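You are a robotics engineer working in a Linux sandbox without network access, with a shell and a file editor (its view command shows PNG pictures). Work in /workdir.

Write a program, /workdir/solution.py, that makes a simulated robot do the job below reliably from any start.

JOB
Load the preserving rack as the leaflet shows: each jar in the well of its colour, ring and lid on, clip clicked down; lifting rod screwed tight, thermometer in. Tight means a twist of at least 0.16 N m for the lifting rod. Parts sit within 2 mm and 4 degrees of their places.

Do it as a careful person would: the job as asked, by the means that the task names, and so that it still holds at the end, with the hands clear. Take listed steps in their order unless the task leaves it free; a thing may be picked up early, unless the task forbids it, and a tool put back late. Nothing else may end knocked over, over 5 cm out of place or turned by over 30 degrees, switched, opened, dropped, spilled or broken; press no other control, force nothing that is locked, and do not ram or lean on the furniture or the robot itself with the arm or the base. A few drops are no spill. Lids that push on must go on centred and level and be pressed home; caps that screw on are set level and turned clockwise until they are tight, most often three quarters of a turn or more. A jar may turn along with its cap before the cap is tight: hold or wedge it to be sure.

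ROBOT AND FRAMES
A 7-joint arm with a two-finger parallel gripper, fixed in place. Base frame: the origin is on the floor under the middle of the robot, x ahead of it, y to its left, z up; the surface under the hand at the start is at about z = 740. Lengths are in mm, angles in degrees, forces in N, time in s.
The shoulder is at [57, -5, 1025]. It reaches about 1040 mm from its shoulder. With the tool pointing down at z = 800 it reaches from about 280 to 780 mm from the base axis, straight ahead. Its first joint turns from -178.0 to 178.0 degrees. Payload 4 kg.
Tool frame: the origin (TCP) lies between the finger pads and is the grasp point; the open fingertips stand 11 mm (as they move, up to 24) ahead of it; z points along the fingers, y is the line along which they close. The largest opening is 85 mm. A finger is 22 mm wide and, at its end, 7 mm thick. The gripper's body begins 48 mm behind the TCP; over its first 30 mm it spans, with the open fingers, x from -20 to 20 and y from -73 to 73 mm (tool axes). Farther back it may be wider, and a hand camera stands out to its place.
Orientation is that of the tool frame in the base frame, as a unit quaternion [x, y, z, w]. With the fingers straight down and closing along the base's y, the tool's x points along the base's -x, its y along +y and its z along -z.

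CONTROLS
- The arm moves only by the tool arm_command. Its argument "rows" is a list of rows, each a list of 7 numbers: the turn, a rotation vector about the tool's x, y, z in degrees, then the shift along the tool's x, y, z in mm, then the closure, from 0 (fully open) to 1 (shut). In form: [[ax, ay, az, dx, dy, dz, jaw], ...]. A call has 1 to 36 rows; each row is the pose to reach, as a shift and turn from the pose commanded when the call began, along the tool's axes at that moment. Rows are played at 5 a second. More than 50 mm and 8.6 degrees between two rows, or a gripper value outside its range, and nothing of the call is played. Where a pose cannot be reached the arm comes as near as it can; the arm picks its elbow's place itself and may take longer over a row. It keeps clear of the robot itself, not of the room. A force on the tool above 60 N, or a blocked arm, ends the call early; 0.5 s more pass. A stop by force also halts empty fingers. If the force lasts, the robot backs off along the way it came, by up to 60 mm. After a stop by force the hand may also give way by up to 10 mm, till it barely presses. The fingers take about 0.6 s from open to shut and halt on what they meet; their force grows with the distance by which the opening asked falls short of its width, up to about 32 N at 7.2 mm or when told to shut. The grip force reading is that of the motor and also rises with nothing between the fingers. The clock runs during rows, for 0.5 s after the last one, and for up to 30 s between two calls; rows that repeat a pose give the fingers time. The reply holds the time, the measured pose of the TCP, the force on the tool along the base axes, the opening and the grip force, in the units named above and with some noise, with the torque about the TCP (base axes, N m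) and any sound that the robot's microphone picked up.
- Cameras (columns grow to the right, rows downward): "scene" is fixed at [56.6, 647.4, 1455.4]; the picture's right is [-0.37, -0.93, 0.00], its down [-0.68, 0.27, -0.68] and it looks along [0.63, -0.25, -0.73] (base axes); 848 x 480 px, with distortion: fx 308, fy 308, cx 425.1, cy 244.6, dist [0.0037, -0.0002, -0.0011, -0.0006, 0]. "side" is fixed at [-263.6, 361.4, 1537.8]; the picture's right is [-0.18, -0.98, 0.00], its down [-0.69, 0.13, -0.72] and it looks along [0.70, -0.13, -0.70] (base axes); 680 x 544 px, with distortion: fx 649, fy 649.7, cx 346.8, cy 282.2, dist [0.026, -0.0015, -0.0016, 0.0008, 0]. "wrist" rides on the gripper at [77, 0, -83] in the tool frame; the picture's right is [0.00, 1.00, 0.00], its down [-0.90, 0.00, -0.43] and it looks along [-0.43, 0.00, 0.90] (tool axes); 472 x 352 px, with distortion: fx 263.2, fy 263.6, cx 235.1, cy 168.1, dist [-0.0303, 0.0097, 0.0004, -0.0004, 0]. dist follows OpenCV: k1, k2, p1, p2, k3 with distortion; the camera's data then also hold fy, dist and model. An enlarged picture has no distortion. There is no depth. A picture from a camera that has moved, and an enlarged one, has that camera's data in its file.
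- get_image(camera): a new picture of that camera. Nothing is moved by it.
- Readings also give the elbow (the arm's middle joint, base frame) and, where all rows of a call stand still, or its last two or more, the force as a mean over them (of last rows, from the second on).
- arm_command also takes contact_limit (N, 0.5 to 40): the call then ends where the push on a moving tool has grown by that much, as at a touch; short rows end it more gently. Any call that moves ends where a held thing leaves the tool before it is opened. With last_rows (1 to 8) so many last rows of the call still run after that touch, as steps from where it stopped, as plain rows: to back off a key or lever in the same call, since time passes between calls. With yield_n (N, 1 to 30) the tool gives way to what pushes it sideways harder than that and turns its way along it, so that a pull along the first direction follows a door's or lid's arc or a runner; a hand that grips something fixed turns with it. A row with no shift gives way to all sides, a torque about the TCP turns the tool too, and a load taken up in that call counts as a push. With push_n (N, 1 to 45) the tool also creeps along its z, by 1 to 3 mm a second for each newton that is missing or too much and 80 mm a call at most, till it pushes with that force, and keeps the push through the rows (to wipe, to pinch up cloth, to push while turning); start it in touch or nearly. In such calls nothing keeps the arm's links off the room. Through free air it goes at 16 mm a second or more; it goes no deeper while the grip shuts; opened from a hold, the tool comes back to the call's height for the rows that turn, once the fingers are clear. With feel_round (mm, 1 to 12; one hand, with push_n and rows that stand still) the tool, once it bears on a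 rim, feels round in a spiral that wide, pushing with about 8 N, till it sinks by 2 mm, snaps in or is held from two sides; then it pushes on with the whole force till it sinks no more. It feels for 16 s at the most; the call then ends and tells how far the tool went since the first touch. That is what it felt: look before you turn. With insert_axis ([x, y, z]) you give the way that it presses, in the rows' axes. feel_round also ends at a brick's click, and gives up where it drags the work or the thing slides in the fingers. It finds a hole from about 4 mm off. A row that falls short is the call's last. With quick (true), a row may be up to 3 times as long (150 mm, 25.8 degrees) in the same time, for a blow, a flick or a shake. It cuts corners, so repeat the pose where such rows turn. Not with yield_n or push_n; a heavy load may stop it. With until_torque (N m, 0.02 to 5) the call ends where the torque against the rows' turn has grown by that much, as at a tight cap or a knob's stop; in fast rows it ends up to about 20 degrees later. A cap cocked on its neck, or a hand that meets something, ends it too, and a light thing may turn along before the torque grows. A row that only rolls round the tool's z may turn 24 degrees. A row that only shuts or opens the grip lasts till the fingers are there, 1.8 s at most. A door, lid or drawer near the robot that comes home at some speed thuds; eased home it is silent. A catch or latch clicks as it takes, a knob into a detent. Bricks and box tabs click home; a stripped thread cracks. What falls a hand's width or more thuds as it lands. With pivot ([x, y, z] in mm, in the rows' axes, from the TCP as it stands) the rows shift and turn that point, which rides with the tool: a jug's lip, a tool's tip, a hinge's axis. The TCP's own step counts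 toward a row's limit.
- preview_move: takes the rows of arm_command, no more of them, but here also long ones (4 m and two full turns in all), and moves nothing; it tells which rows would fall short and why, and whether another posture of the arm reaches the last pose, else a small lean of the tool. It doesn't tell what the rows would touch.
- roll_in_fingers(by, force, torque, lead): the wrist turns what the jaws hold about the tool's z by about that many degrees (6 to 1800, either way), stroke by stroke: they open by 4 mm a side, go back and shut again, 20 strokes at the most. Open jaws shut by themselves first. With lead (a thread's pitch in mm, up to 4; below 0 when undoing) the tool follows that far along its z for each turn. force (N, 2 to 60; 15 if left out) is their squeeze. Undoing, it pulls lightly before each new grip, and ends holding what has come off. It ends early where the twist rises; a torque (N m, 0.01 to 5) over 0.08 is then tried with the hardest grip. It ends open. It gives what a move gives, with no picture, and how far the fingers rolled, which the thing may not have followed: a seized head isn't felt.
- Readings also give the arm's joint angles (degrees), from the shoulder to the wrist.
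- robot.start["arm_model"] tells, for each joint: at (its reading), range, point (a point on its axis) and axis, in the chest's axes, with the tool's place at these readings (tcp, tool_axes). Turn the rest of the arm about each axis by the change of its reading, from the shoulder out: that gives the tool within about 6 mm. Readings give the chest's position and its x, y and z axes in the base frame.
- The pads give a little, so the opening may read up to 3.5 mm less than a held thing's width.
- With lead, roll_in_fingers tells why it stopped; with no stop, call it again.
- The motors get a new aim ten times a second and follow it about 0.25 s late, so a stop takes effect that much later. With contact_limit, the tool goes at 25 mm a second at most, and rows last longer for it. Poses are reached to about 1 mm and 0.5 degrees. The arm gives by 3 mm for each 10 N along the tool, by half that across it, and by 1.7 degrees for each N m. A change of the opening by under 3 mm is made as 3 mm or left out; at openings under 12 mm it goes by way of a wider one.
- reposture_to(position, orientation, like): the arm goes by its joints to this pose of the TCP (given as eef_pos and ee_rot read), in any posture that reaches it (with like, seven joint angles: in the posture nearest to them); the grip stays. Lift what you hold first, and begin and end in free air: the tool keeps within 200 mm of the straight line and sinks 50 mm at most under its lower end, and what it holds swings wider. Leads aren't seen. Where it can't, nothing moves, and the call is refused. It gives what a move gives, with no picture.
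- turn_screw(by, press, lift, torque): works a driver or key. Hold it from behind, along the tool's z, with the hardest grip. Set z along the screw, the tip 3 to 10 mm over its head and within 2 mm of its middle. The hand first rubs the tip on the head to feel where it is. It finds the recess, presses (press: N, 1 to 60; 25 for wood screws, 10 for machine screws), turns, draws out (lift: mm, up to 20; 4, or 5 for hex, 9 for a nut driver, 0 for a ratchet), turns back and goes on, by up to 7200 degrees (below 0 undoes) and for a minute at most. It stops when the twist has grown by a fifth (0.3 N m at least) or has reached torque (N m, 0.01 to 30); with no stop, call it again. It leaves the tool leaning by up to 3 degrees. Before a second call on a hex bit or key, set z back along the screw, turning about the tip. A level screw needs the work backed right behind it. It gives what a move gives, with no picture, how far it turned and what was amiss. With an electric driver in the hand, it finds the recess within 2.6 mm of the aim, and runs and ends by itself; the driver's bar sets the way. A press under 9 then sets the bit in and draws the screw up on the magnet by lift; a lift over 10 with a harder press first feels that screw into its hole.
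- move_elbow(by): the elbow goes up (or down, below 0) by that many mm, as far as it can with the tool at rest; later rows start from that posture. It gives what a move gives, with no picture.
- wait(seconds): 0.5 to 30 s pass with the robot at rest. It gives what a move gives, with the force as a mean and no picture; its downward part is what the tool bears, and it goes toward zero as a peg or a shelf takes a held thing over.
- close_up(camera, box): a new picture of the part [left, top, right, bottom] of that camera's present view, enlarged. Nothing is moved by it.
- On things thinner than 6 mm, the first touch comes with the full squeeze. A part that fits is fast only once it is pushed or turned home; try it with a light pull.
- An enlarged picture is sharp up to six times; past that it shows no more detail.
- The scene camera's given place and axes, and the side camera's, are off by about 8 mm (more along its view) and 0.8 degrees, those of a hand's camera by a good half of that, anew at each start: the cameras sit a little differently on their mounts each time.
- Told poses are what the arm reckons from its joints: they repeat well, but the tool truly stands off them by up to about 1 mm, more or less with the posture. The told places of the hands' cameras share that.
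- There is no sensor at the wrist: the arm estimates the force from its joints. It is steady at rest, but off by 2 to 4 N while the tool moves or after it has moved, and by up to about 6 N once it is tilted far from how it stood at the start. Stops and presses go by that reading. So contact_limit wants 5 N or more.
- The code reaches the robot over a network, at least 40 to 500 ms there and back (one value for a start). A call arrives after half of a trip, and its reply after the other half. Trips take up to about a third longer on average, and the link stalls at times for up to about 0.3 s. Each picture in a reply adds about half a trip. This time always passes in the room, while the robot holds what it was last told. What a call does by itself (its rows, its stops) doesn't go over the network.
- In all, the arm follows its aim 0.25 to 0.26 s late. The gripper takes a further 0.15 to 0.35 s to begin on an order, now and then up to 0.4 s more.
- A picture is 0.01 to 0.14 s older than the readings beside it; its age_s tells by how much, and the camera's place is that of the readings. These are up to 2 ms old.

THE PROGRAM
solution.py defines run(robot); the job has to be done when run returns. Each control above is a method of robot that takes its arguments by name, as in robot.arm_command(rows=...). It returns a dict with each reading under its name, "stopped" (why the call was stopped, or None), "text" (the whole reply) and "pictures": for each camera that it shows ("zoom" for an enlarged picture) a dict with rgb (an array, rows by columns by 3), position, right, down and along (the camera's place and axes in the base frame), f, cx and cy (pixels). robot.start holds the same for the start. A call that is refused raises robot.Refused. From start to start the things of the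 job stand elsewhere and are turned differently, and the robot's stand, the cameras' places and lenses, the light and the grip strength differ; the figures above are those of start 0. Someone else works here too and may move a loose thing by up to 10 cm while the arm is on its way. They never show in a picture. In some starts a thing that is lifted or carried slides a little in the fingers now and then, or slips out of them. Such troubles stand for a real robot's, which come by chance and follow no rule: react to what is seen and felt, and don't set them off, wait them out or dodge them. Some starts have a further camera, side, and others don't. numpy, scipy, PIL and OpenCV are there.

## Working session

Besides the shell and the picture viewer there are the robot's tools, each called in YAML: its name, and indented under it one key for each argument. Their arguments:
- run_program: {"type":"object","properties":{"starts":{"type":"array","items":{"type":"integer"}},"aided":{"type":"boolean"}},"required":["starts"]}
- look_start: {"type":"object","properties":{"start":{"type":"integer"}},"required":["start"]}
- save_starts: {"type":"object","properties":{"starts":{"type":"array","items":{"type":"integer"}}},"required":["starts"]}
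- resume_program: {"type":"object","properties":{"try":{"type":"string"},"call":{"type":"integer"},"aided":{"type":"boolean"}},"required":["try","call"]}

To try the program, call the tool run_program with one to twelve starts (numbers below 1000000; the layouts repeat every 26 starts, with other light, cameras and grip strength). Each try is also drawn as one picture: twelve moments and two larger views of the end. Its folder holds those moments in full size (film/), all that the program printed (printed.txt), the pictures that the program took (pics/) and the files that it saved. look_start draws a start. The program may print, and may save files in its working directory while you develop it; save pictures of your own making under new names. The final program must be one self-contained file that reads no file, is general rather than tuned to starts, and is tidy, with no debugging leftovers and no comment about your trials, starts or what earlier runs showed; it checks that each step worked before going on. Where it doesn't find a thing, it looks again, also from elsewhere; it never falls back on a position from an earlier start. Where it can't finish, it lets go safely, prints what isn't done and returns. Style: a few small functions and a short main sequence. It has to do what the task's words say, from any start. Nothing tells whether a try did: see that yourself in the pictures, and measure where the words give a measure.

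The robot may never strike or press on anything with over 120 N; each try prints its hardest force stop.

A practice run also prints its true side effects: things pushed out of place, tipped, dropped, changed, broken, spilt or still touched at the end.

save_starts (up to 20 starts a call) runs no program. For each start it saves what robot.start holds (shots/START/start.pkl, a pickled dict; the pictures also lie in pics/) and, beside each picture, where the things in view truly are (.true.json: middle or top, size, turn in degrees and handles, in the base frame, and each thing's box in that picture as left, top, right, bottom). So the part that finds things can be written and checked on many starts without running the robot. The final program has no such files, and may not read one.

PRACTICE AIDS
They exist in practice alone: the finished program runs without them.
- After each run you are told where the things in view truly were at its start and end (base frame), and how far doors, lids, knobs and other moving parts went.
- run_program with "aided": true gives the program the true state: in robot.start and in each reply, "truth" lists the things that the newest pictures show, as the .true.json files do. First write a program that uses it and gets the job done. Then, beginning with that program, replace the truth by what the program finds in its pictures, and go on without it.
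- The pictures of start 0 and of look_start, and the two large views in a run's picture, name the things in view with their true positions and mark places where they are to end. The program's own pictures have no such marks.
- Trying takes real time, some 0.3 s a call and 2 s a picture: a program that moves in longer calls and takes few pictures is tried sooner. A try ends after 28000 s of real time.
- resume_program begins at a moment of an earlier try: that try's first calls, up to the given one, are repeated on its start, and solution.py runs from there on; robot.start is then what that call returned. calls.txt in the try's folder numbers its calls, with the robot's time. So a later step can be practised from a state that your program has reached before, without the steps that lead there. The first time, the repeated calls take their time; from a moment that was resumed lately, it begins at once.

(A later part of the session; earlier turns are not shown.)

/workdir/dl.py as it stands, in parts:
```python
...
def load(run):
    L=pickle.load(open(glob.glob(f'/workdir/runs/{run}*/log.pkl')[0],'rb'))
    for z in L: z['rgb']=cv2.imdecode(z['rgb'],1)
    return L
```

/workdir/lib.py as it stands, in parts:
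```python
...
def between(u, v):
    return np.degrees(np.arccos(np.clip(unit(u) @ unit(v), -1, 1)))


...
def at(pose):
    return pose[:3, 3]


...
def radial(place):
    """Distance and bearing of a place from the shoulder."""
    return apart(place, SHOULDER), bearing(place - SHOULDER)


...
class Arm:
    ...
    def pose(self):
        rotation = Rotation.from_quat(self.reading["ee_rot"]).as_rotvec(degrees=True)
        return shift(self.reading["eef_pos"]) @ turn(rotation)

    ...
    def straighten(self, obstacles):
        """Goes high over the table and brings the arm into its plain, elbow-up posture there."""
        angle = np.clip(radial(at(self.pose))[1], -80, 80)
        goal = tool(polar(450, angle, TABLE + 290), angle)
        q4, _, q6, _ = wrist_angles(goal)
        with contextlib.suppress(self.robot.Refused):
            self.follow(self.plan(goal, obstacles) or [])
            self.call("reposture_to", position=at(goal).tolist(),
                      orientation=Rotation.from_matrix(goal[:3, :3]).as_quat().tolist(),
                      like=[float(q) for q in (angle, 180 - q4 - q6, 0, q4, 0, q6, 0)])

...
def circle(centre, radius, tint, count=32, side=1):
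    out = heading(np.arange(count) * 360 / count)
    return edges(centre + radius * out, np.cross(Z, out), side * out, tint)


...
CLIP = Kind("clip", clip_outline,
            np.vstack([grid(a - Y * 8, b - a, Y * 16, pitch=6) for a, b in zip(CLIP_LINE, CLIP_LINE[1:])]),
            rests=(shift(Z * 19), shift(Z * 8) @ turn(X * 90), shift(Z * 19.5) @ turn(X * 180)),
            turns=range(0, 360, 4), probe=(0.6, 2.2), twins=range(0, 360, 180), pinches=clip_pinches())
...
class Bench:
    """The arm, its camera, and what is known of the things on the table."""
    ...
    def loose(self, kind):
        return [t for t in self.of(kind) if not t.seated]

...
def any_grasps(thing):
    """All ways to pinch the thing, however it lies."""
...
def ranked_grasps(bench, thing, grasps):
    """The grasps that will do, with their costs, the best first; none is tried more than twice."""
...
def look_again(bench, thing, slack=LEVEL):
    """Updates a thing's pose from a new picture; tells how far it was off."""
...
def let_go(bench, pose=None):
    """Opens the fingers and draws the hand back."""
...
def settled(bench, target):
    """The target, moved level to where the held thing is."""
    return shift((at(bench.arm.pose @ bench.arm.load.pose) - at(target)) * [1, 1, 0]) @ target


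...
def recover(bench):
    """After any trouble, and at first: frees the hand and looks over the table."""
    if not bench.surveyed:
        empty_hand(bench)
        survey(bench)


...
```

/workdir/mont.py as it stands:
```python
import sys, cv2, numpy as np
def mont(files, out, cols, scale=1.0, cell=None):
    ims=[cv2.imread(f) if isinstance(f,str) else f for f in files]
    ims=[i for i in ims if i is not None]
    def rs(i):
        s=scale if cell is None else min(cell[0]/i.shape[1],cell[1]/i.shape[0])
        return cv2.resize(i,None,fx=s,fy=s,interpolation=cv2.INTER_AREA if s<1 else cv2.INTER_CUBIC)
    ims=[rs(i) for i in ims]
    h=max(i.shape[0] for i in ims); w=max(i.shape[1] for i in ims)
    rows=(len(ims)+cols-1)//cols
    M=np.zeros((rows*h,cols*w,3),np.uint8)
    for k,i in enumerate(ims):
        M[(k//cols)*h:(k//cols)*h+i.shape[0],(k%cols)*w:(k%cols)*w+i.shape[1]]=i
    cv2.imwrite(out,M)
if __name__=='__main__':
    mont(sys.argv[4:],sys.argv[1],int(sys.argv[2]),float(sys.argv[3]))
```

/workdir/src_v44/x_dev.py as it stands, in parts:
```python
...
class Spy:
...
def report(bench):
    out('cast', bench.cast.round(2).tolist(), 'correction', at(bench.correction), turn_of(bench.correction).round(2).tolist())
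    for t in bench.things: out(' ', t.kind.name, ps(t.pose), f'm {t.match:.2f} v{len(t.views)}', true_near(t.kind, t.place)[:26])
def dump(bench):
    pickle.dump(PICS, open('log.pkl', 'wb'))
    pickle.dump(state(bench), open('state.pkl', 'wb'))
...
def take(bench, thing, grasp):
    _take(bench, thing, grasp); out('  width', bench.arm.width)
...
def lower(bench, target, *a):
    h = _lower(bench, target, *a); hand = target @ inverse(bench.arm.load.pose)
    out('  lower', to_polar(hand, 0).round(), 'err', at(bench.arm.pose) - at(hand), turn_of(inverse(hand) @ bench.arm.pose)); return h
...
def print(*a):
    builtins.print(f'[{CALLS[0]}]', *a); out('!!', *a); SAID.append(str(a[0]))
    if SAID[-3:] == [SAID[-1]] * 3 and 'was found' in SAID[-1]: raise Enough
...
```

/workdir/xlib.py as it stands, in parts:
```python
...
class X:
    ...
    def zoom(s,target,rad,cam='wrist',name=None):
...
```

View /workdir/tmp/m.png

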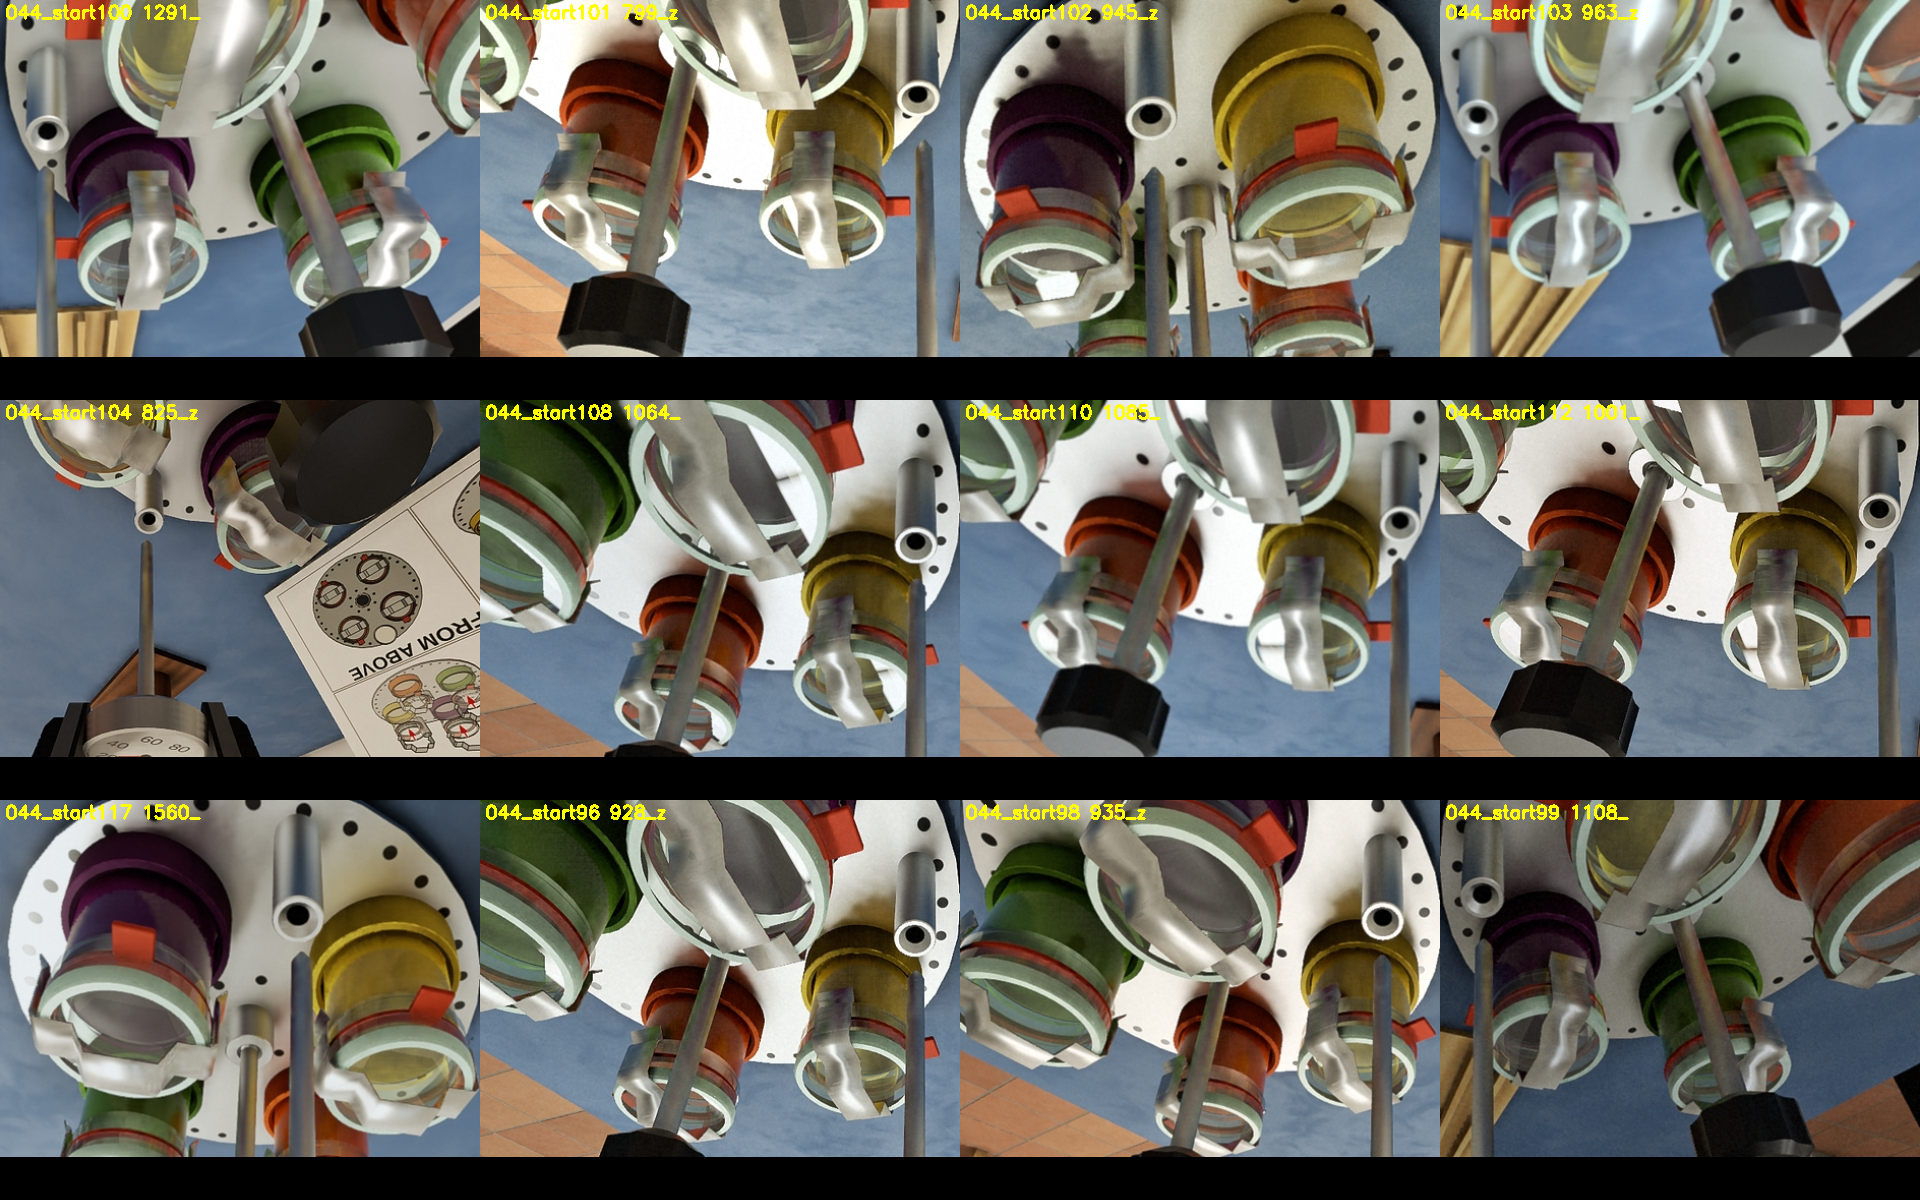

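```bash
cd /workdir; cat runs/044_start96/pics/924_zoom.json; echo; sed -n 20,32p runs/044_start96/calls.txt; cat > t49.py <<'E'
"t49.py RUN...: for each repeated sweep, the pictures just before it and the sweep's view of that place"
import sys,glob,json,cv2,numpy as np
from mont import mont
def pics(r):
    out=[]
    for p in sorted(glob.glob(r+'/pics/*zoom.json'),key=lambda p:int(p.split('/')[-1].split('_')[0])):
        j=json.load(open(p)); j['n']=int(p.split('/')[-1].split('_')[0]); j['png']=p[:-4]+'png'
        e,a=np.array(j['position']),np.array(j['along']); j['e']=e; out.append(j)
    return out
def centre(j,im):
    h,w=im.shape[:2]; d=np.array(j['along'])+np.array(j['right'])*(w/2-j['cx'])/j['f']+np.array(j['down'])*(h/2-j['cy'])/j['f']
    return j['e']+d*(748-j['e'][2])/d[2]
def proj(j,p):
    l=p-j['e']; z=l@j['along']; return np.array([l@j['right']/z*j['f']+j['cx'],l@j['down']/z*j['f']+j['cy']])
def tile(im,t,S=(380,300)):
    h,w=im.shape[:2]; s=min(S[0]/w,S[1]/h); im=cv2.resize(im,None,fx=s,fy=s,interpolation=cv2.INTER_AREA)
    c=np.zeros((S[1],S[0],3),np.uint8); c[:im.shape[0],:im.shape[1]]=im[:S[1],:S[0]]; cv2.putText(c,t,(5,18),0,.55,(0,255,255),2); return c
def around(P,p,r=130):
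    best=min(P,key=lambda j:np.linalg.norm(centre(j,cv2.imread(j['png'],cv2.IMREAD_REDUCED_GRAYSCALE_2).repeat(2,0).repeat(2,1))-p))
    return best
if __name__=='__main__':
  ims=[]
  for r in sys.argv[1:]:
    P=pics(r); hi=[j['e'][2]>1100 for j in P]
    for i in range(40,len(P)-12):
        if not hi[i-1] and all(hi[i:i+12]):
            k=i
            while k<len(P) and hi[k]: k+=1
            b=P[i-1]; im=cv2.imread(b['png']); p=centre(b,im); a=around(P[i:k],p)
            print(r,b['n'],p.round(),'eye',b['e'].round(),'sweep',P[i]['n'],P[k-1]['n'])
            am=cv2.imread(a['png']); cv2.circle(am,tuple(np.int32(proj(a,p))),6,(0,0,255),2)
            ims+=[tile(cv2.imread(P[i-2]['png']),f"{r[14:]} {P[i-2]['n']}"),tile(im,f"{r[14:]} {b['n']}"),tile(am,f"after {a['n']}")]
  mont(ims,'tmp/m.png',6,0.85)
E
python t49.py runs/044_start{96,99,102,112,108,98,103,110}
```

```text
{"position": [637.3, 104.0, 891.3], "right": [0.5009, 0.8655, -0.0007], "down": [0.4347, -0.2509, 0.8649], "along": [0.7484, -0.4336, -0.5019], "f": 344.1, "cx": 245.2, "cy": 178.3, "age_s": 0.05}
20 25.9 s close_up
21 26.1 s preview_move
22 28.6 s arm_command
23 29.7 s wait
24 30.0 s close_up
25 30.2 s preview_move
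26 34.6 s arm_command
27 35.8 s wait
28 35.9 s close_up
29 36.1 s preview_move
30 37.9 s arm_command
31 39.0 s wait
32 39.1 s close_up
runs/044_start96 656 [729. 273. 748.] eye [774. 289. 929.] sweep 670 766
runs/044_start99 645 [ 784. -199.  748.] eye [ 791. -214.  934.] sweep 659 772
runs/044_start99 843 [ 812. -291.  748.] eye [ 796. -285.  945.] sweep 857 965
runs/044_start102 639 [703. 147. 748.] eye [782. 226. 918.] sweep 652 753
runs/044_start108 438 [737.  91. 748.] eye [699.  30. 943.] sweep 453 555
runs/044_start98 208 [347. -19. 748.] eye [438. -24. 946.] sweep 217 321
runs/044_start103 212 [370. 107. 748.] eye [457. 128. 947.] sweep 221 334
runs/044_start110 254 [398. 265. 748.] eye [460. 326. 945.] sweep 263 354
runs/044_start110 850 [939. 373. 748.] eye [862. 310. 939.] sweep 862 942
```

View /workdir/tmp/m.png

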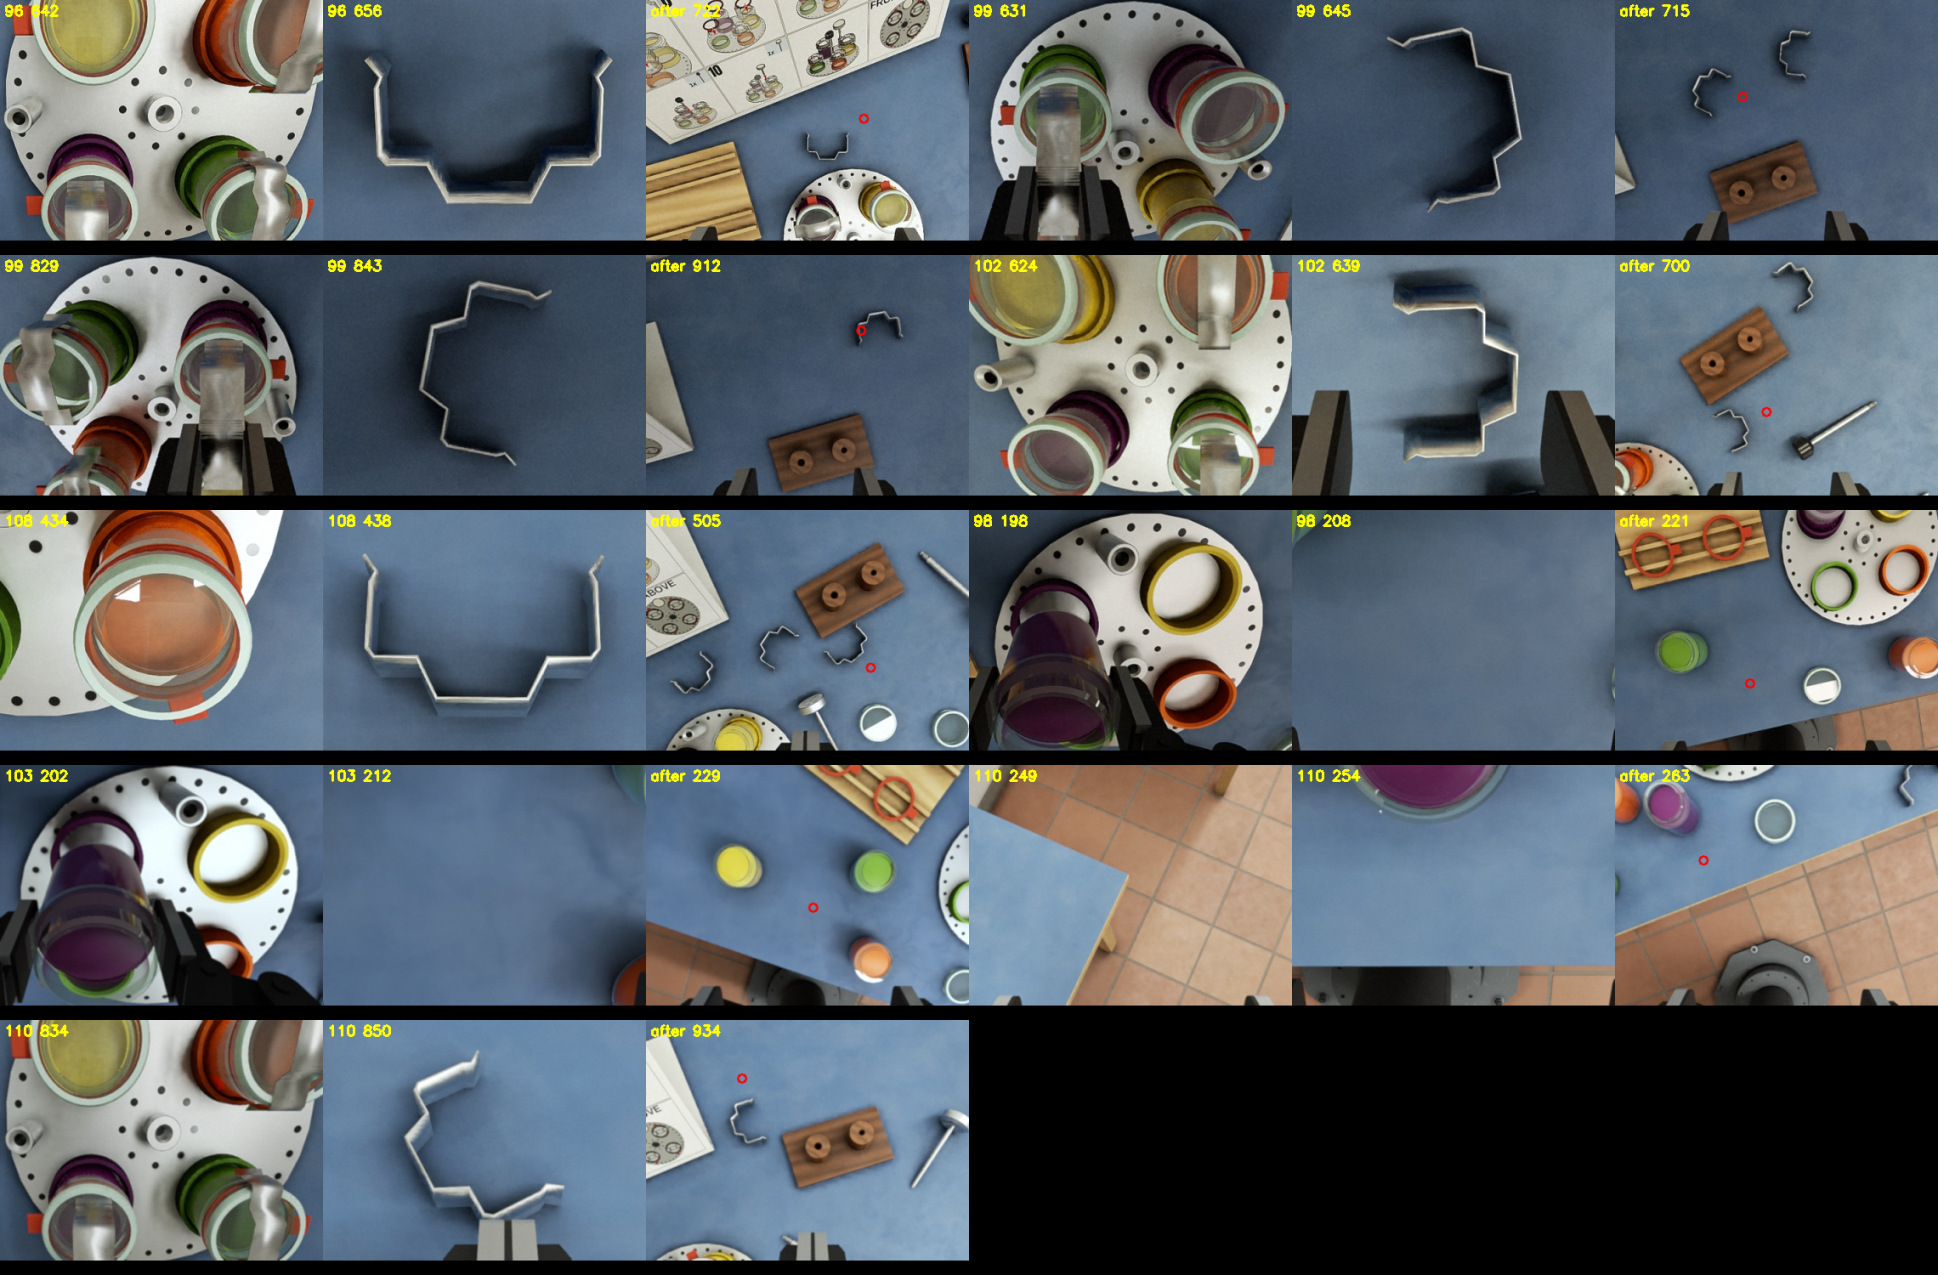

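```bash
cd /workdir; cat t4.py | head -120; cat dev.py; cat src/x_run.py; diff src_v41/c_parts.py src/c_parts.py
```

```text
"dry run of the planning with a mock robot"
import sys,pickle,time,os,glob,mock,numpy as np, solution as S
S.INJECT.clear(); _l=S.lower
def LOWER(*a): _l(*a); return 0
_r=S.rake_in
def RAKE(b,t): b.raked=t.kind; return _r(b,t)
S.rake_in=RAKE
def dry(s,n=12,verbose=True,first=0):
    m=mock.Mock(n,S); b=S.restore(m,s); b.arm.straighten(b.obstacles())
    S.look_again=lambda *a:0; S.Arm.is_holding=True; S.lower=LOWER; S.fit=lambda k,p,*a:S.Thing(k,p); S.regauge=lambda *a,**k:True; S.check_rack=lambda b:0; S.survey=lambda b:(print("RAKE"),[setattr(t,"pose",S.shift(-80*S.heading(S.radial(t.place)[1]))@t.pose) for t in [max(b.things[2:],key=lambda t:S.radial(t.place)[0]*(t.kind is b.raked))]]); S.holds=lambda *a:True; b.picture=lambda *a:None; S.confirm=lambda b,t,*a:t
    S.press_down=lambda arm,*a:setattr(arm,'snaps',arm.snaps+1)
    m.roll_in_fingers=lambda **k:{'text':'rose to the torque'}
    S.out=lambda *a:print(*a) if verbose and a[0] in('approach','STEP','  lower') else 0
    for i,(step,*a) in list(enumerate(S.steps()))[first:]:
        b.tried=[]; S.out('STEP',i,step.__name__,*a)
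        try: step(b,*a).seated=(step,*a)
        except S.Trouble as e: print(n,'FAILS at',i,step.__name__,e); return
    print(n,'ok',m.n)
if __name__=='__main__':
    v='-v' in sys.argv
    for r in [a for a in sys.argv[1:] if a[0]!='-']:
        r,_,k=r.partition(':'); k=int(k or 0)
        d=glob.glob(f'/workdir/runs/{r}*')[0]; dry(pickle.load(open(d+'/states.pkl','rb'))[k],int(d.split('start')[1])%26,v,k)
"dev.py [RUN STEP] [LAST]: builds solution.py for a whole try or for a resume"
import sys,os,pickle,glob,base64,zlib
a=sys.argv[1:]; last=int(a.pop()) if len(a)%2 else 99
os.system('./mk.sh src/x_dev.py src/x_run.py')
with open('solution.py','a') as f:
    if a:
        d=glob.glob(f'runs/{a[0]}*')[0]; s=pickle.load(open(d+'/states.pkl','rb'))[int(a[1])]
        s['lost']=eval(os.environ.get('LOST','[]')); f.write(f"import base64\nRESUME=pickle.loads(base64.b64decode({base64.b64encode(pickle.dumps(s))}))\nFIRST,LAST={a[1]},{last}\n"); print('resume',os.path.basename(d),'call',s['call'])
    else: f.write(f'RESUME=None\nFIRST,LAST=0,{last}\n')
def run(robot):
    bench = restore(Spy(robot), RESUME) if RESUME else Bench(Spy(robot))
    RNG[0] = np.random.default_rng(int(abs(sum(robot.start['eef_pos'])) * 1000 + bench.lens['f'] * 1e4))
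    try:
        if not RESUME:
            try: recover(bench)
            except Trouble as e: print('first survey', e)
            report(bench)
        while undone(bench):
            i = steps().index(undone(bench)[0]); STATES[i] = state(bench)
            if i >= LAST: break
            out('STEP', i, undone(bench)[0][0].__name__, *undone(bench)[0][1:])
            if not advance(bench): raise Trouble('gave up')
        else: STATES[18] = state(bench); withdraw(bench)
    except (Trouble, Enough) as e: print('TROUBLE', e)
    except Exception as e: print('CRASH', repr(e)[:150]); out(traceback.format_exc())
    finally:
        dump(bench); pickle.dump(STATES, open('states.pkl', 'wb')); out('real', time.time() - T0)
5a6
> # Edges of one tint form a group, and a thing counts as seen only if each of its groups is.
137,138c138,139
<     sides = [segment((0, 211 * s, 2), (20, 211 * s, 37), Y * s, PALE, 6) for s in (1, -1)]
<     return np.vstack([segment((0, -211, 2), (0, 211, 2), -X, PALE, 30), *sides])
---
>     sides = [segment((0, 211 * s, 4.5), (20, 211 * s, 39.5), Y * s, (1 + s / 100) * PALE, 6) for s in (1, -1)]
>     return np.vstack([segment((0, -211, 4.5), (0, 211, 4.5), -X, PALE, 30), *sides])
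193c194
<     """Across the legs, between a corner and the far foot, across the strip, and through a shoulder."""
---
>     """Across the legs, between a corner and the far foot, across the strip, and along one leg."""
199c200
<             + [Pinch(np.array([17.5, 0, 11.5]), unit(X * 10 + Z * 16), 10, 6.3, 8, 3)])
---
>             + [Pinch(X * 30 - Z * 4.6, unit(Z + X * skew), 28, 6.3, 14, 3) for skew in (-0.05, 0.2)])
```

```bash
cd /workdir; cat src/x_dev.py; cat src/x_t.py; cat lg.sh
```

```text
# ================================================================ development wrapper
import pickle, time, traceback
np.set_printoptions(suppress=True, precision=1, linewidth=200)
LOG, PICS, T0 = [], [], time.time()
CALLS = [0]
def out(*a):
    with open('log.txt', 'a') as f: f.write(' '.join(map(str, (f'[{CALLS[0]}]', *a))) + '\n')
def ps(pose):
    return f"{at(pose).round(1)} yaw {bearing(pose[:3,0] if abs(pose[2,0])<.9 else pose[:3,2]):.1f} tilt {between(pose[:3,2],Z):.1f}"
_view = View.__init__
def view_init(self, picture, hand, opening, correction):
    _view(self, picture, hand, opening, correction); self.n = len(PICS)
    z = {k: v for k, v in picture.items() if k != 'rgb'}
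    z.update(rgb=cv2.imencode('.png', picture['rgb'])[1], tool=hand, width=opening, correction=correction, call=CALLS[0], name=traceback.extract_stack()[-3:][0].name, fits=[], truth=TRUTH[0]); PICS.append(z)
View.__init__ = view_init
TRUTH = [None]
class Spy:
    def __init__(s, r): s.r = r; s.start = r.start; s.Refused = r.Refused
    def __getattr__(s, n):
        def f(**k):
            CALLS[0] += 1
            r = getattr(s.r, n)(**k)
            if 'truth' in r: TRUTH[0] = r['truth']
            ex = ' | '.join(l for l in r['text'].split('\n') if not l.startswith(('time_s','eef_pos','ee_rot','force:','moment','width','gripper_force','joint','elbow','chest','truth','mean force','stopped','stops so','no fault')))
            if n == 'preview_move':
                if 'fall short' in ex: out('   preview', ex[ex.find('('):][:150])
            elif n not in ('close_up', 'wait') and (r.get('stopped') or ex or n != 'arm_command' or VERBOSE):
                st = (r.get('stopped') or '').replace('the force on the tool changed by as much as was asked', 'TOUCH').split('; the commanded')[0]
                out('  ', n[:4], r.get('eef_pos'), 'F', r.get('force'), 'w', r.get('width'), st, ex[:200], r.get('joint angles') if n != 'arm_command' else '')
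            return r
        return f
VERBOSE = False
def true_near(kind, p):
    name = kind.name.split()[-1]
    c = [t for t in TRUTH[0] or [] if t['name'].endswith(name)]
    if not c: return ''
    t = min(c, key=lambda t: apart(np.array(t['centre']), p))
    return f"TRUE {t['centre']} yaw {t['yaw']} tilt {t['tilt']} z {t['foot_top_z']}" if apart(np.array(t['centre']), p) < 80 else ''
def report(bench):
    out('cast', bench.cast.round(2).tolist(), 'correction', at(bench.correction), turn_of(bench.correction).round(2).tolist())
    for t in bench.things: out(' ', t.kind.name, ps(t.pose), f'm {t.match:.2f} v{len(t.views)}', true_near(t.kind, t.place)[:26])
def dump(bench):
    pickle.dump(PICS, open('log.pkl', 'wb'))
    pickle.dump(state(bench), open('state.pkl', 'wb'))
def state(bench):
    return dict(cast=bench.cast, correction=bench.correction, table=bench.table, mount=bench.mount, lens={k: bench.lens[k] for k in ('f', 'cx', 'cy')}, things=[(t.kind.name, t.pose, bool(t.seated)) for t in bench.things], call=CALLS[0])

_fit = fit
def fit(kind, pose, views, *a, **k):
    t = _fit(kind, pose, views, *a, **k)
    who = traceback.extract_stack()[-2].name
    if who not in ('locate', 'find_rack') and views:
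        d = inverse(a[2] if len(a) > 2 else level_frame(pose))
        e = d @ t.pose @ inverse(pose) @ inverse(d)
        PICS[views[0].n]['fits'].append((kind.name, pose, t.pose, t.match))
        out(f'  {who} #{views[0].n} {kind.name} m {t.match:.2f} d', at(e), turn_of(e), ps(t.pose), true_near(kind, t.place) if len(views) == 1 else '')
    return t
_take = take
def take(bench, thing, grasp):
    _take(bench, thing, grasp); out('  width', bench.arm.width)
_lower = lower
def lower(bench, target, *a):
    h = _lower(bench, target, *a); hand = target @ inverse(bench.arm.load.pose)
    out('  lower', to_polar(hand, 0).round(), 'err', at(bench.arm.pose) - at(hand), turn_of(inverse(hand) @ bench.arm.pose)); return h
STATES = {}
import builtins
SAID = []
class Enough(Exception): pass
def print(*a):
    builtins.print(f'[{CALLS[0]}]', *a); out('!!', *a); SAID.append(str(a[0]))
    if SAID[-3:] == [SAID[-1]] * 3 and 'was found' in SAID[-1]: raise Enough
_add = add_things
def add_things(bench, kinds, views, *a):
    n = len(bench.things); t0 = time.time(); _add(bench, kinds, views, *a); lack = [k.name for k in STOCK if bench.lacks(k)]
    if (len(STATES) or lack) and kinds != (BOARD, STAND): out('  found', *a, f'{time.time()-t0:.0f}s', ' '.join(f'{t.kind.name[:5]} {t.place[0]:.0f},{t.place[1]:.0f},{t.place[2]:.0f}:{t.match:.2f}' for t in bench.things[n:] if t.match < .8 or n > 5 and len(bench.things) - n < 4), 'LACK' * bool(lack), *lack)
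_offsets = edge_offsets
def edge_offsets(view, outline, pose, reach, *a):
    r = _offsets(view, outline, pose, reach, *a)
    if outline is rack_marks and reach == 1.5: out(f'  rackcheck #{view.n} n {len(r[3])} plain {r[3].mean() if len(r[3]) else 0:.2f}')
    return r
_approach = approach
def approach(bench, thing, grasp):
    h = thing.pose @ grasp.pose
    out('approach', thing.kind.name, 'polar', to_polar(h, 0).round(), 'open', grasp.opening, 'cost', round(grasp.cost, 1), f't {time.time()-T0:.0f}')
    return _approach(bench, thing, grasp)
KINDS = {k.name: k for k in (*STOCK, RACK, LEAFLET)}
def restore(robot, s):
    b = Bench.__new__(Bench); b.arm = Arm(robot); b.lens = dict(s['lens'], rgb=np.zeros((352, 472, 3))); b.mount = s['mount']; b.correction = s['correction']; b.table = s['table']
    b.held = None; b.lost = {}; b.tried = []; b.cast = s.get('cast', O); b.sweeps = 1; b.surveyed = b.rack_known = True; b.things = [Thing(KINDS[n], p, seated=d) for n, p, d in s['things']]; CALLS[0] = s['call']
    for t in b.things:
        if t.seated:
            c = min(WELLS, key=lambda c: apart(at(in_well(b, c, 0)), t.place)); f = {RING: seat_ring, LID: seat_lid, CLIP: seat_clip, ROD: seat_rod, THERMOMETER: seat_thermometer}.get(t.kind, seat_jar)
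            t.seated = (f,) if t.kind in STICKS else (f, c)
    for name, x, y in s.get('lost', []): b.lost[KINDS[name]] = np.array([x, y, TABLE]); b.surveyed = False
    return b
INJECT = {}
_follow = Arm.follow
def follow(self, poses, **limits):
    who = [f.name for f in traceback.extract_stack()[-4:-1]]
    p = INJECT.get(self.load.kind.name.split()[-1], 0) if self.load else 0
    share = 1 if who[-1] == 'bring' else 0.3 if 'take' in who and 'grip' not in who else 0.1 if 'lower' in who else 0
    if p and INJECT['left'] > 0 and RNG[0].random() < p * share:
        k = RNG[0].integers(1, len(poses) + 1); INJECT['left'] -= 1; was = self.opening
        _follow(self, poses[:k], **limits); name = self.load.kind.name
        self.opening = self.width + 5; _follow(self, [self.pose] * 3); self.opening = was
        _follow(self, [self.pose] * 3); out('INJECT', name, who[-2:], k, len(poses), 'from', ps(self.pose @ self.load.pose)); return True
    return _follow(self, poses, **limits)
Arm.follow = follow
RNG = [None]
def run(robot):
    global VERBOSE
    bench = restore(Spy(robot), RESUME); arm = bench.arm
    try:
        lid = bench.loose(LID)[0]
        for k in range(6):
            off = heading(radial(lid.place)[1] + 90 + 60 * (k // 2)) * 100 * (-1) ** k
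            vs = bench.look(lid.place, 175, offset=off)
            for w in (0.5, 1.5):
                arm.call('wait', seconds=w); vs.append(bench.picture(circle(lid.place + Z * 0, 175, Z)[:, :3], 0))
            out('settle', [(_fit(LID, lid.pose, [v], 6).place - lid.place)[:2].round(1).tolist() for v in vs])
        VERBOSE = True
        for colour, case in (('green', 'B'), ('purple', 'A'), ('yellow', 'C')):
            target = in_well(bench, colour, 58)
            gs = lid_grasps if case != 'A' else lambda l: [Grasp(shift(Z * 4.2) @ g.pose, g.opening, g.width, g.cost) for g in lid_grasps(l)]
            lid = fetch(bench, LID, gs, target)
            if case == 'A': arm.load.pose = arm.load.pose @ shift(Z * 4.2)
            target = deliver(bench, target)
            high = lower(bench, shift({'A': O, 'B': X * 3.5, 'C': Y * 2.6}[case]) @ target, 6)
            arm.follow([arm.pose] * 3, push_n=10, feel_round=5); out(case, high, arm.reading['text'][-600:])
            arm.nudge(Z * 2)
            let_go(bench, settled(bench, target))
            try: confirm(bench, lid, target, (3, 3, 0, 0, 0, 0)); lid.seated = (seat_lid, colour)
            except Trouble as e: out(e)
        for clip in bench.loose(CLIP):
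            out(move_one(bench, [clip], lambda t: [g for g in any_grasps(t) if g.width == 7], CLIP.rests[1], turning_clip_grasps))
            arm.travel(backed(arm.pose), bench.obstacles()); look_again(bench, clip)
    except Exception: out(traceback.format_exc())
    dump(bench)
#!/bin/bash
# lg.sh RUN from to
awk -v a=$2 -v b=$3 '{n=substr($1,2)+0; if(n>=a&&n<=b)print}' /workdir/runs/$1*/log.txt | sed -E 's/stopped in row/row/; s/   +/ /g; s/\[ +/[/g; s/  +/ /g; s/look_again/look/; s/ t [0-9]+$//; s/-0\. /0 /g; s/\. / /g; s/\.\]/]/g' | cut -c1-${4:-170}
```

```bash
cd /workdir; cat > src/x_t2.py <<'E'
def run(robot):
    global VERBOSE
    bench = Bench(Spy(robot)); arm = bench.arm
    rng = np.random.default_rng(int(abs(sum(robot.start['eef_pos'])) * 1000))
    try:
        recover(bench); report(bench)
        for k in range(14):
            try:
                recover(bench)
                clips = sorted((c for c in bench.loose(CLIP) if abs(c.pose[2, 1]) > .95), key=lambda c: -radial(c.place)[0])
                clip = clips[k % len(clips)]
                keep = CLIP.pinches; skew = (k // len(clips)) % 2
                CLIP.pinches = [keep[-2 + skew]]; gs = any_grasps(clip); CLIP.pinches = keep
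                ranked = ranked_grasps(bench, clip, gs)
                if not ranked: out('TEST none', k); continue
                g = ranked[0 if k < 8 else rng.integers(min(len(ranked), 6))][1]; h = clip.pose @ g.pose
                tag = f'TEST {k} skew {skew} r {radial(clip.place)[0]:.0f} tilt {between(h[:3,2],-Z):.0f} handz {g.pose[:3,2].round(2).tolist()} at {at(g.pose).round(1).tolist()}'
                VERBOSE = True
                try: take(bench, clip, g)
                except Trouble as e: out(tag, 'FAIL', e); raise
                finally: VERBOSE = False
                out(tag, 'OK', arm.width)
                lower(bench, clip.pose, 20); let_go(bench, settled(bench, clip.pose)); bench.tried = []
                look_again(bench, clip)
            except Trouble as e:
                out('trouble', e); bench.surveyed = False
    except Exception: out(traceback.format_exc())
    dump(bench)
E
./mk.sh src/x_dev.py src/x_t2.py; python -c "import solution"
```

```text
(no output)
```

run_program:
  starts: [99,102,96,82]
  aided: true

```text
start 99: the program ran to its end; ended at 997 s after 807 calls; force stops 0; side effects: none; picture: runs/045_start99/film.png
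truly, at the start (base frame, mm): preserving rack middle [535.0, 114.0, 766.0], turned -83.0 degrees; green baby food jar middle [337.0, 91.0, 772.0], turned -77.0 degrees; rubber sealing ring middle [554.0, 394.0, 756.0], turned 4.0 degrees; glass jar lid middle [570.0, -179.0, 746.0], turned 174.0 degrees; orange baby food jar middle [434.0, 441.0, 772.0], turned 174.0 degrees; rubber sealing ring middle [561.0, 300.0, 756.0], turned 4.0 degrees; glass jar lid middle [457.0, -168.0, 746.0], turned 5.0 degrees; yellow baby food jar middle [519.0, 517.0, 772.0], turned 87.0 degrees; rubber sealing ring middle [640.0, 400.0, 756.0], turned 4.0 degrees; glass jar lid middle [545.0, -284.0, 746.0], turned -16.0 degrees; purple baby food jar middle [424.0, 331.0, 772.0], turned 130.0 degrees; rubber sealing ring middle [647.0, 306.0, 756.0], turned 4.0 degrees; glass jar lid middle [376.0, -300.0, 746.0], turned -179.0 degrees; preserving thermometer middle [451.0, -69.0, 752.0], turned -104.0 degrees; spring clip middle [328.0, -17.0, 748.0], turned 3.0 degrees; spring clip middle [578.0, -70.0, 748.0], turned 65.0 degrees
truly, at the end (base frame, mm): preserving rack middle [535.0, 114.0, 766.0], turned -83.0 degrees; green baby food jar middle [337.0, 91.0, 772.0], turned -77.0 degrees; rubber sealing ring middle [554.0, 394.0, 756.0], turned 4.0 degrees; glass jar lid middle [570.0, -179.0, 746.0], turned 174.0 degrees; orange baby food jar middle [434.0, 441.0, 772.0], turned 174.0 degrees; rubber sealing ring middle [561.0, 300.0, 756.0], turned 4.0 degrees; glass jar lid middle [457.0, -168.0, 746.0], turned 5.0 degrees; yellow baby food jar middle [519.0, 517.0, 772.0], turned 87.0 degrees; rubber sealing ring middle [640.0, 400.0, 756.0], turned 4.0 degrees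; glass jar lid middle [545.0, -284.0, 746.0], turned -16.0 degrees; purple baby food jar middle [424.0, 331.0, 772.0], turned 130.0 degrees; rubber sealing ring middle [647.0, 306.0, 756.0], turned 4.0 degrees; glass jar lid middle [376.0, -300.0, 746.0], turned -179.0 degrees; preserving thermometer middle [451.0, -69.0, 752.0], turned -104.0 degrees; spring clip middle [332.0, 14.0, 748.0], turned -76.0 degrees; spring clip middle [575.0, -66.0, 748.0], turned 65.0 degrees

start 102: the program ran to its end; ended at 723 s after 475 calls; force stops 0; side effects: none; picture: runs/045_start102/film.png
truly, at the start (base frame, mm): preserving rack middle [513.0, 325.0, 766.0], turned 55.0 degrees; green baby food jar middle [132.0, 541.0, 772.0], turned 55.0 degrees; rubber sealing ring middle [265.0, 558.0, 756.0], turned 45.0 degrees; glass jar lid middle [474.0, 105.0, 746.0], turned 169.0 degrees; orange baby food jar middle [214.0, 302.0, 772.0], turned 83.0 degrees; rubber sealing ring middle [333.0, 491.0, 756.0], turned 45.0 degrees; glass jar lid middle [528.0, 44.0, 746.0], turned -132.0 degrees; yellow baby food jar middle [295.0, 410.0, 772.0], turned -157.0 degrees; rubber sealing ring middle [326.0, 619.0, 756.0], turned 45.0 degrees; glass jar lid middle [298.0, 257.0, 746.0], turned -120.0 degrees; purple baby food jar middle [165.0, 424.0, 772.0], turned 118.0 degrees; rubber sealing ring middle [393.0, 551.0, 756.0], turned 45.0 degrees; glass jar lid middle [656.0, 3.0, 746.0], turned 49.0 degrees; preserving thermometer middle [605.0, -66.0, 752.0], turned -142.0 degrees; spring clip middle [580.0, 130.0, 748.0], turned 57.0 degrees; spring clip middle [891.0, 156.0, 748.0], turned 47.0 degrees
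truly, at the end (base frame, mm): preserving rack middle [513.0, 325.0, 766.0], turned 55.0 degrees; green baby food jar middle [132.0, 541.0, 772.0], turned 55.0 degrees; rubber sealing ring middle [265.0, 558.0, 756.0], turned 45.0 degrees; glass jar lid middle [474.0, 105.0, 746.0], turned 169.0 degrees; orange baby food jar middle [214.0, 302.0, 772.0], turned 83.0 degrees; rubber sealing ring middle [333.0, 491.0, 756.0], turned 45.0 degrees; glass jar lid middle [528.0, 44.0, 746.0], turned -132.0 degrees; yellow baby food jar middle [295.0, 410.0, 772.0], turned -157.0 degrees; rubber sealing ring middle [326.0, 619.0, 756.0], turned 45.0 degrees; glass jar lid middle [298.0, 257.0, 746.0], turned -120.0 degrees; purple baby food jar middle [165.0, 424.0, 772.0], turned 118.0 degrees; rubber sealing ring middle [393.0, 551.0, 756.0], turned 45.0 degrees; glass jar lid middle [656.0, 3.0, 746.0], turned 49.0 degrees; preserving thermometer middle [605.0, -66.0, 752.0], turned -142.0 degrees; spring clip middle [576.0, 133.0, 748.0], turned 54.0 degrees; spring clip middle [890.0, 211.0, 748.0], turned 113.0 degrees

start 96: the program ran to its end; ended at 1023 s after 821 calls; force stops 0; side effects: none; picture: runs/045_start96/film.png
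truly, at the start (base frame, mm): preserving rack middle [569.0, 201.0, 766.0], turned -50.0 degrees; green baby food jar middle [270.0, 426.0, 772.0], turned 172.0 degrees; rubber sealing ring middle [424.0, 453.0, 756.0], turned 44.0 degrees; glass jar lid middle [380.0, 155.0, 746.0], turned 22.0 degrees; orange baby food jar middle [196.0, 372.0, 772.0], turned -70.0 degrees; rubber sealing ring middle [490.0, 385.0, 756.0], turned 44.0 degrees; glass jar lid middle [816.0, -48.0, 746.0], turned 160.0 degrees; yellow baby food jar middle [253.0, 280.0, 772.0], turned 132.0 degrees; rubber sealing ring middle [486.0, 513.0, 756.0], turned 44.0 degrees; glass jar lid middle [600.0, -28.0, 746.0], turned -20.0 degrees; purple baby food jar middle [368.0, 295.0, 772.0], turned -140.0 degrees; rubber sealing ring middle [552.0, 445.0, 756.0], turned 44.0 degrees; glass jar lid middle [443.0, 77.0, 746.0], turned 8.0 degrees; preserving thermometer middle [720.0, -115.0, 752.0], turned 5.0 degrees; spring clip middle [731.0, 270.0, 748.0], turned -67.0 degrees; spring clip middle [883.0, 12.0, 748.0], turned -36.0 degrees
truly, at the end (base frame, mm): preserving rack middle [569.0, 201.0, 766.0], turned -50.0 degrees; green baby food jar middle [270.0, 426.0, 772.0], turned 172.0 degrees; rubber sealing ring middle [424.0, 453.0, 756.0], turned 44.0 degrees; glass jar lid middle [380.0, 155.0, 746.0], turned 22.0 degrees; orange baby food jar middle [196.0, 372.0, 772.0], turned -70.0 degrees; rubber sealing ring middle [490.0, 385.0, 756.0], turned 44.0 degrees; glass jar lid middle [816.0, -48.0, 746.0], turned 160.0 degrees; yellow baby food jar middle [253.0, 280.0, 772.0], turned 132.0 degrees; rubber sealing ring middle [486.0, 513.0, 756.0], turned 44.0 degrees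; glass jar lid middle [600.0, -28.0, 746.0], turned -20.0 degrees; purple baby food jar middle [368.0, 295.0, 772.0], turned -140.0 degrees; rubber sealing ring middle [552.0, 445.0, 756.0], turned 44.0 degrees; glass jar lid middle [443.0, 77.0, 746.0], turned 8.0 degrees; preserving thermometer middle [720.0, -115.0, 752.0], turned 5.0 degrees; spring clip middle [753.0, 273.0, 748.0], turned 125.0 degrees; spring clip middle [872.0, 74.0, 753.0], turned 113.0 degrees

start 82: the program ran to its end; ended at 688 s after 538 calls; force stops 0; side effects: none; picture: runs/045_start82/film.png
truly, at the start (base frame, mm): preserving rack middle [530.0, 247.0, 766.0], turned -45.0 degrees; green baby food jar middle [337.0, 200.0, 772.0], turned 13.0 degrees; rubber sealing ring middle [389.0, 486.0, 756.0], turned 44.0 degrees; glass jar lid middle [670.0, 60.0, 746.0], turned -119.0 degrees; orange baby food jar middle [294.0, 351.0, 772.0], turned 77.0 degrees; rubber sealing ring middle [455.0, 417.0, 756.0], turned 44.0 degrees; glass jar lid middle [577.0, -110.0, 746.0], turned -109.0 degrees; yellow baby food jar middle [187.0, 517.0, 772.0], turned 160.0 degrees; rubber sealing ring middle [451.0, 545.0, 756.0], turned 44.0 degrees; glass jar lid middle [570.0, 41.0, 746.0], turned 119.0 degrees; purple baby food jar middle [300.0, 537.0, 772.0], turned -131.0 degrees; rubber sealing ring middle [517.0, 477.0, 756.0], turned 44.0 degrees; glass jar lid middle [691.0, -47.0, 746.0], turned 152.0 degrees; preserving thermometer middle [636.0, 127.0, 752.0], turned 133.0 degrees; spring clip middle [742.0, 96.0, 748.0], turned -34.0 degrees; spring clip middle [739.0, 234.0, 748.0], turned 161.0 degrees
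truly, at the end (base frame, mm): preserving rack middle [530.0, 247.0, 766.0], turned -45.0 degrees; green baby food jar middle [337.0, 200.0, 772.0], turned 13.0 degrees; rubber sealing ring middle [389.0, 486.0, 756.0], turned 44.0 degrees; glass jar lid middle [670.0, 60.0, 746.0], turned -119.0 degrees; orange baby food jar middle [294.0, 351.0, 772.0], turned 77.0 degrees; rubber sealing ring middle [455.0, 417.0, 756.0], turned 44.0 degrees; glass jar lid middle [577.0, -110.0, 746.0], turned -109.0 degrees; yellow baby food jar middle [187.0, 517.0, 772.0], turned 160.0 degrees; rubber sealing ring middle [451.0, 545.0, 756.0], turned 44.0 degrees; glass jar lid middle [570.0, 41.0, 746.0], turned 119.0 degrees; purple baby food jar middle [300.0, 537.0, 772.0], turned -131.0 degrees; rubber sealing ring middle [517.0, 477.0, 756.0], turned 44.0 degrees; glass jar lid middle [691.0, -47.0, 746.0], turned 152.0 degrees; preserving thermometer middle [636.0, 127.0, 752.0], turned 133.0 degrees; spring clip middle [743.0, 99.0, 748.0], turned -31.0 degrees; spring clip middle [712.0, 209.0, 748.0], turned 81.0 degrees
```

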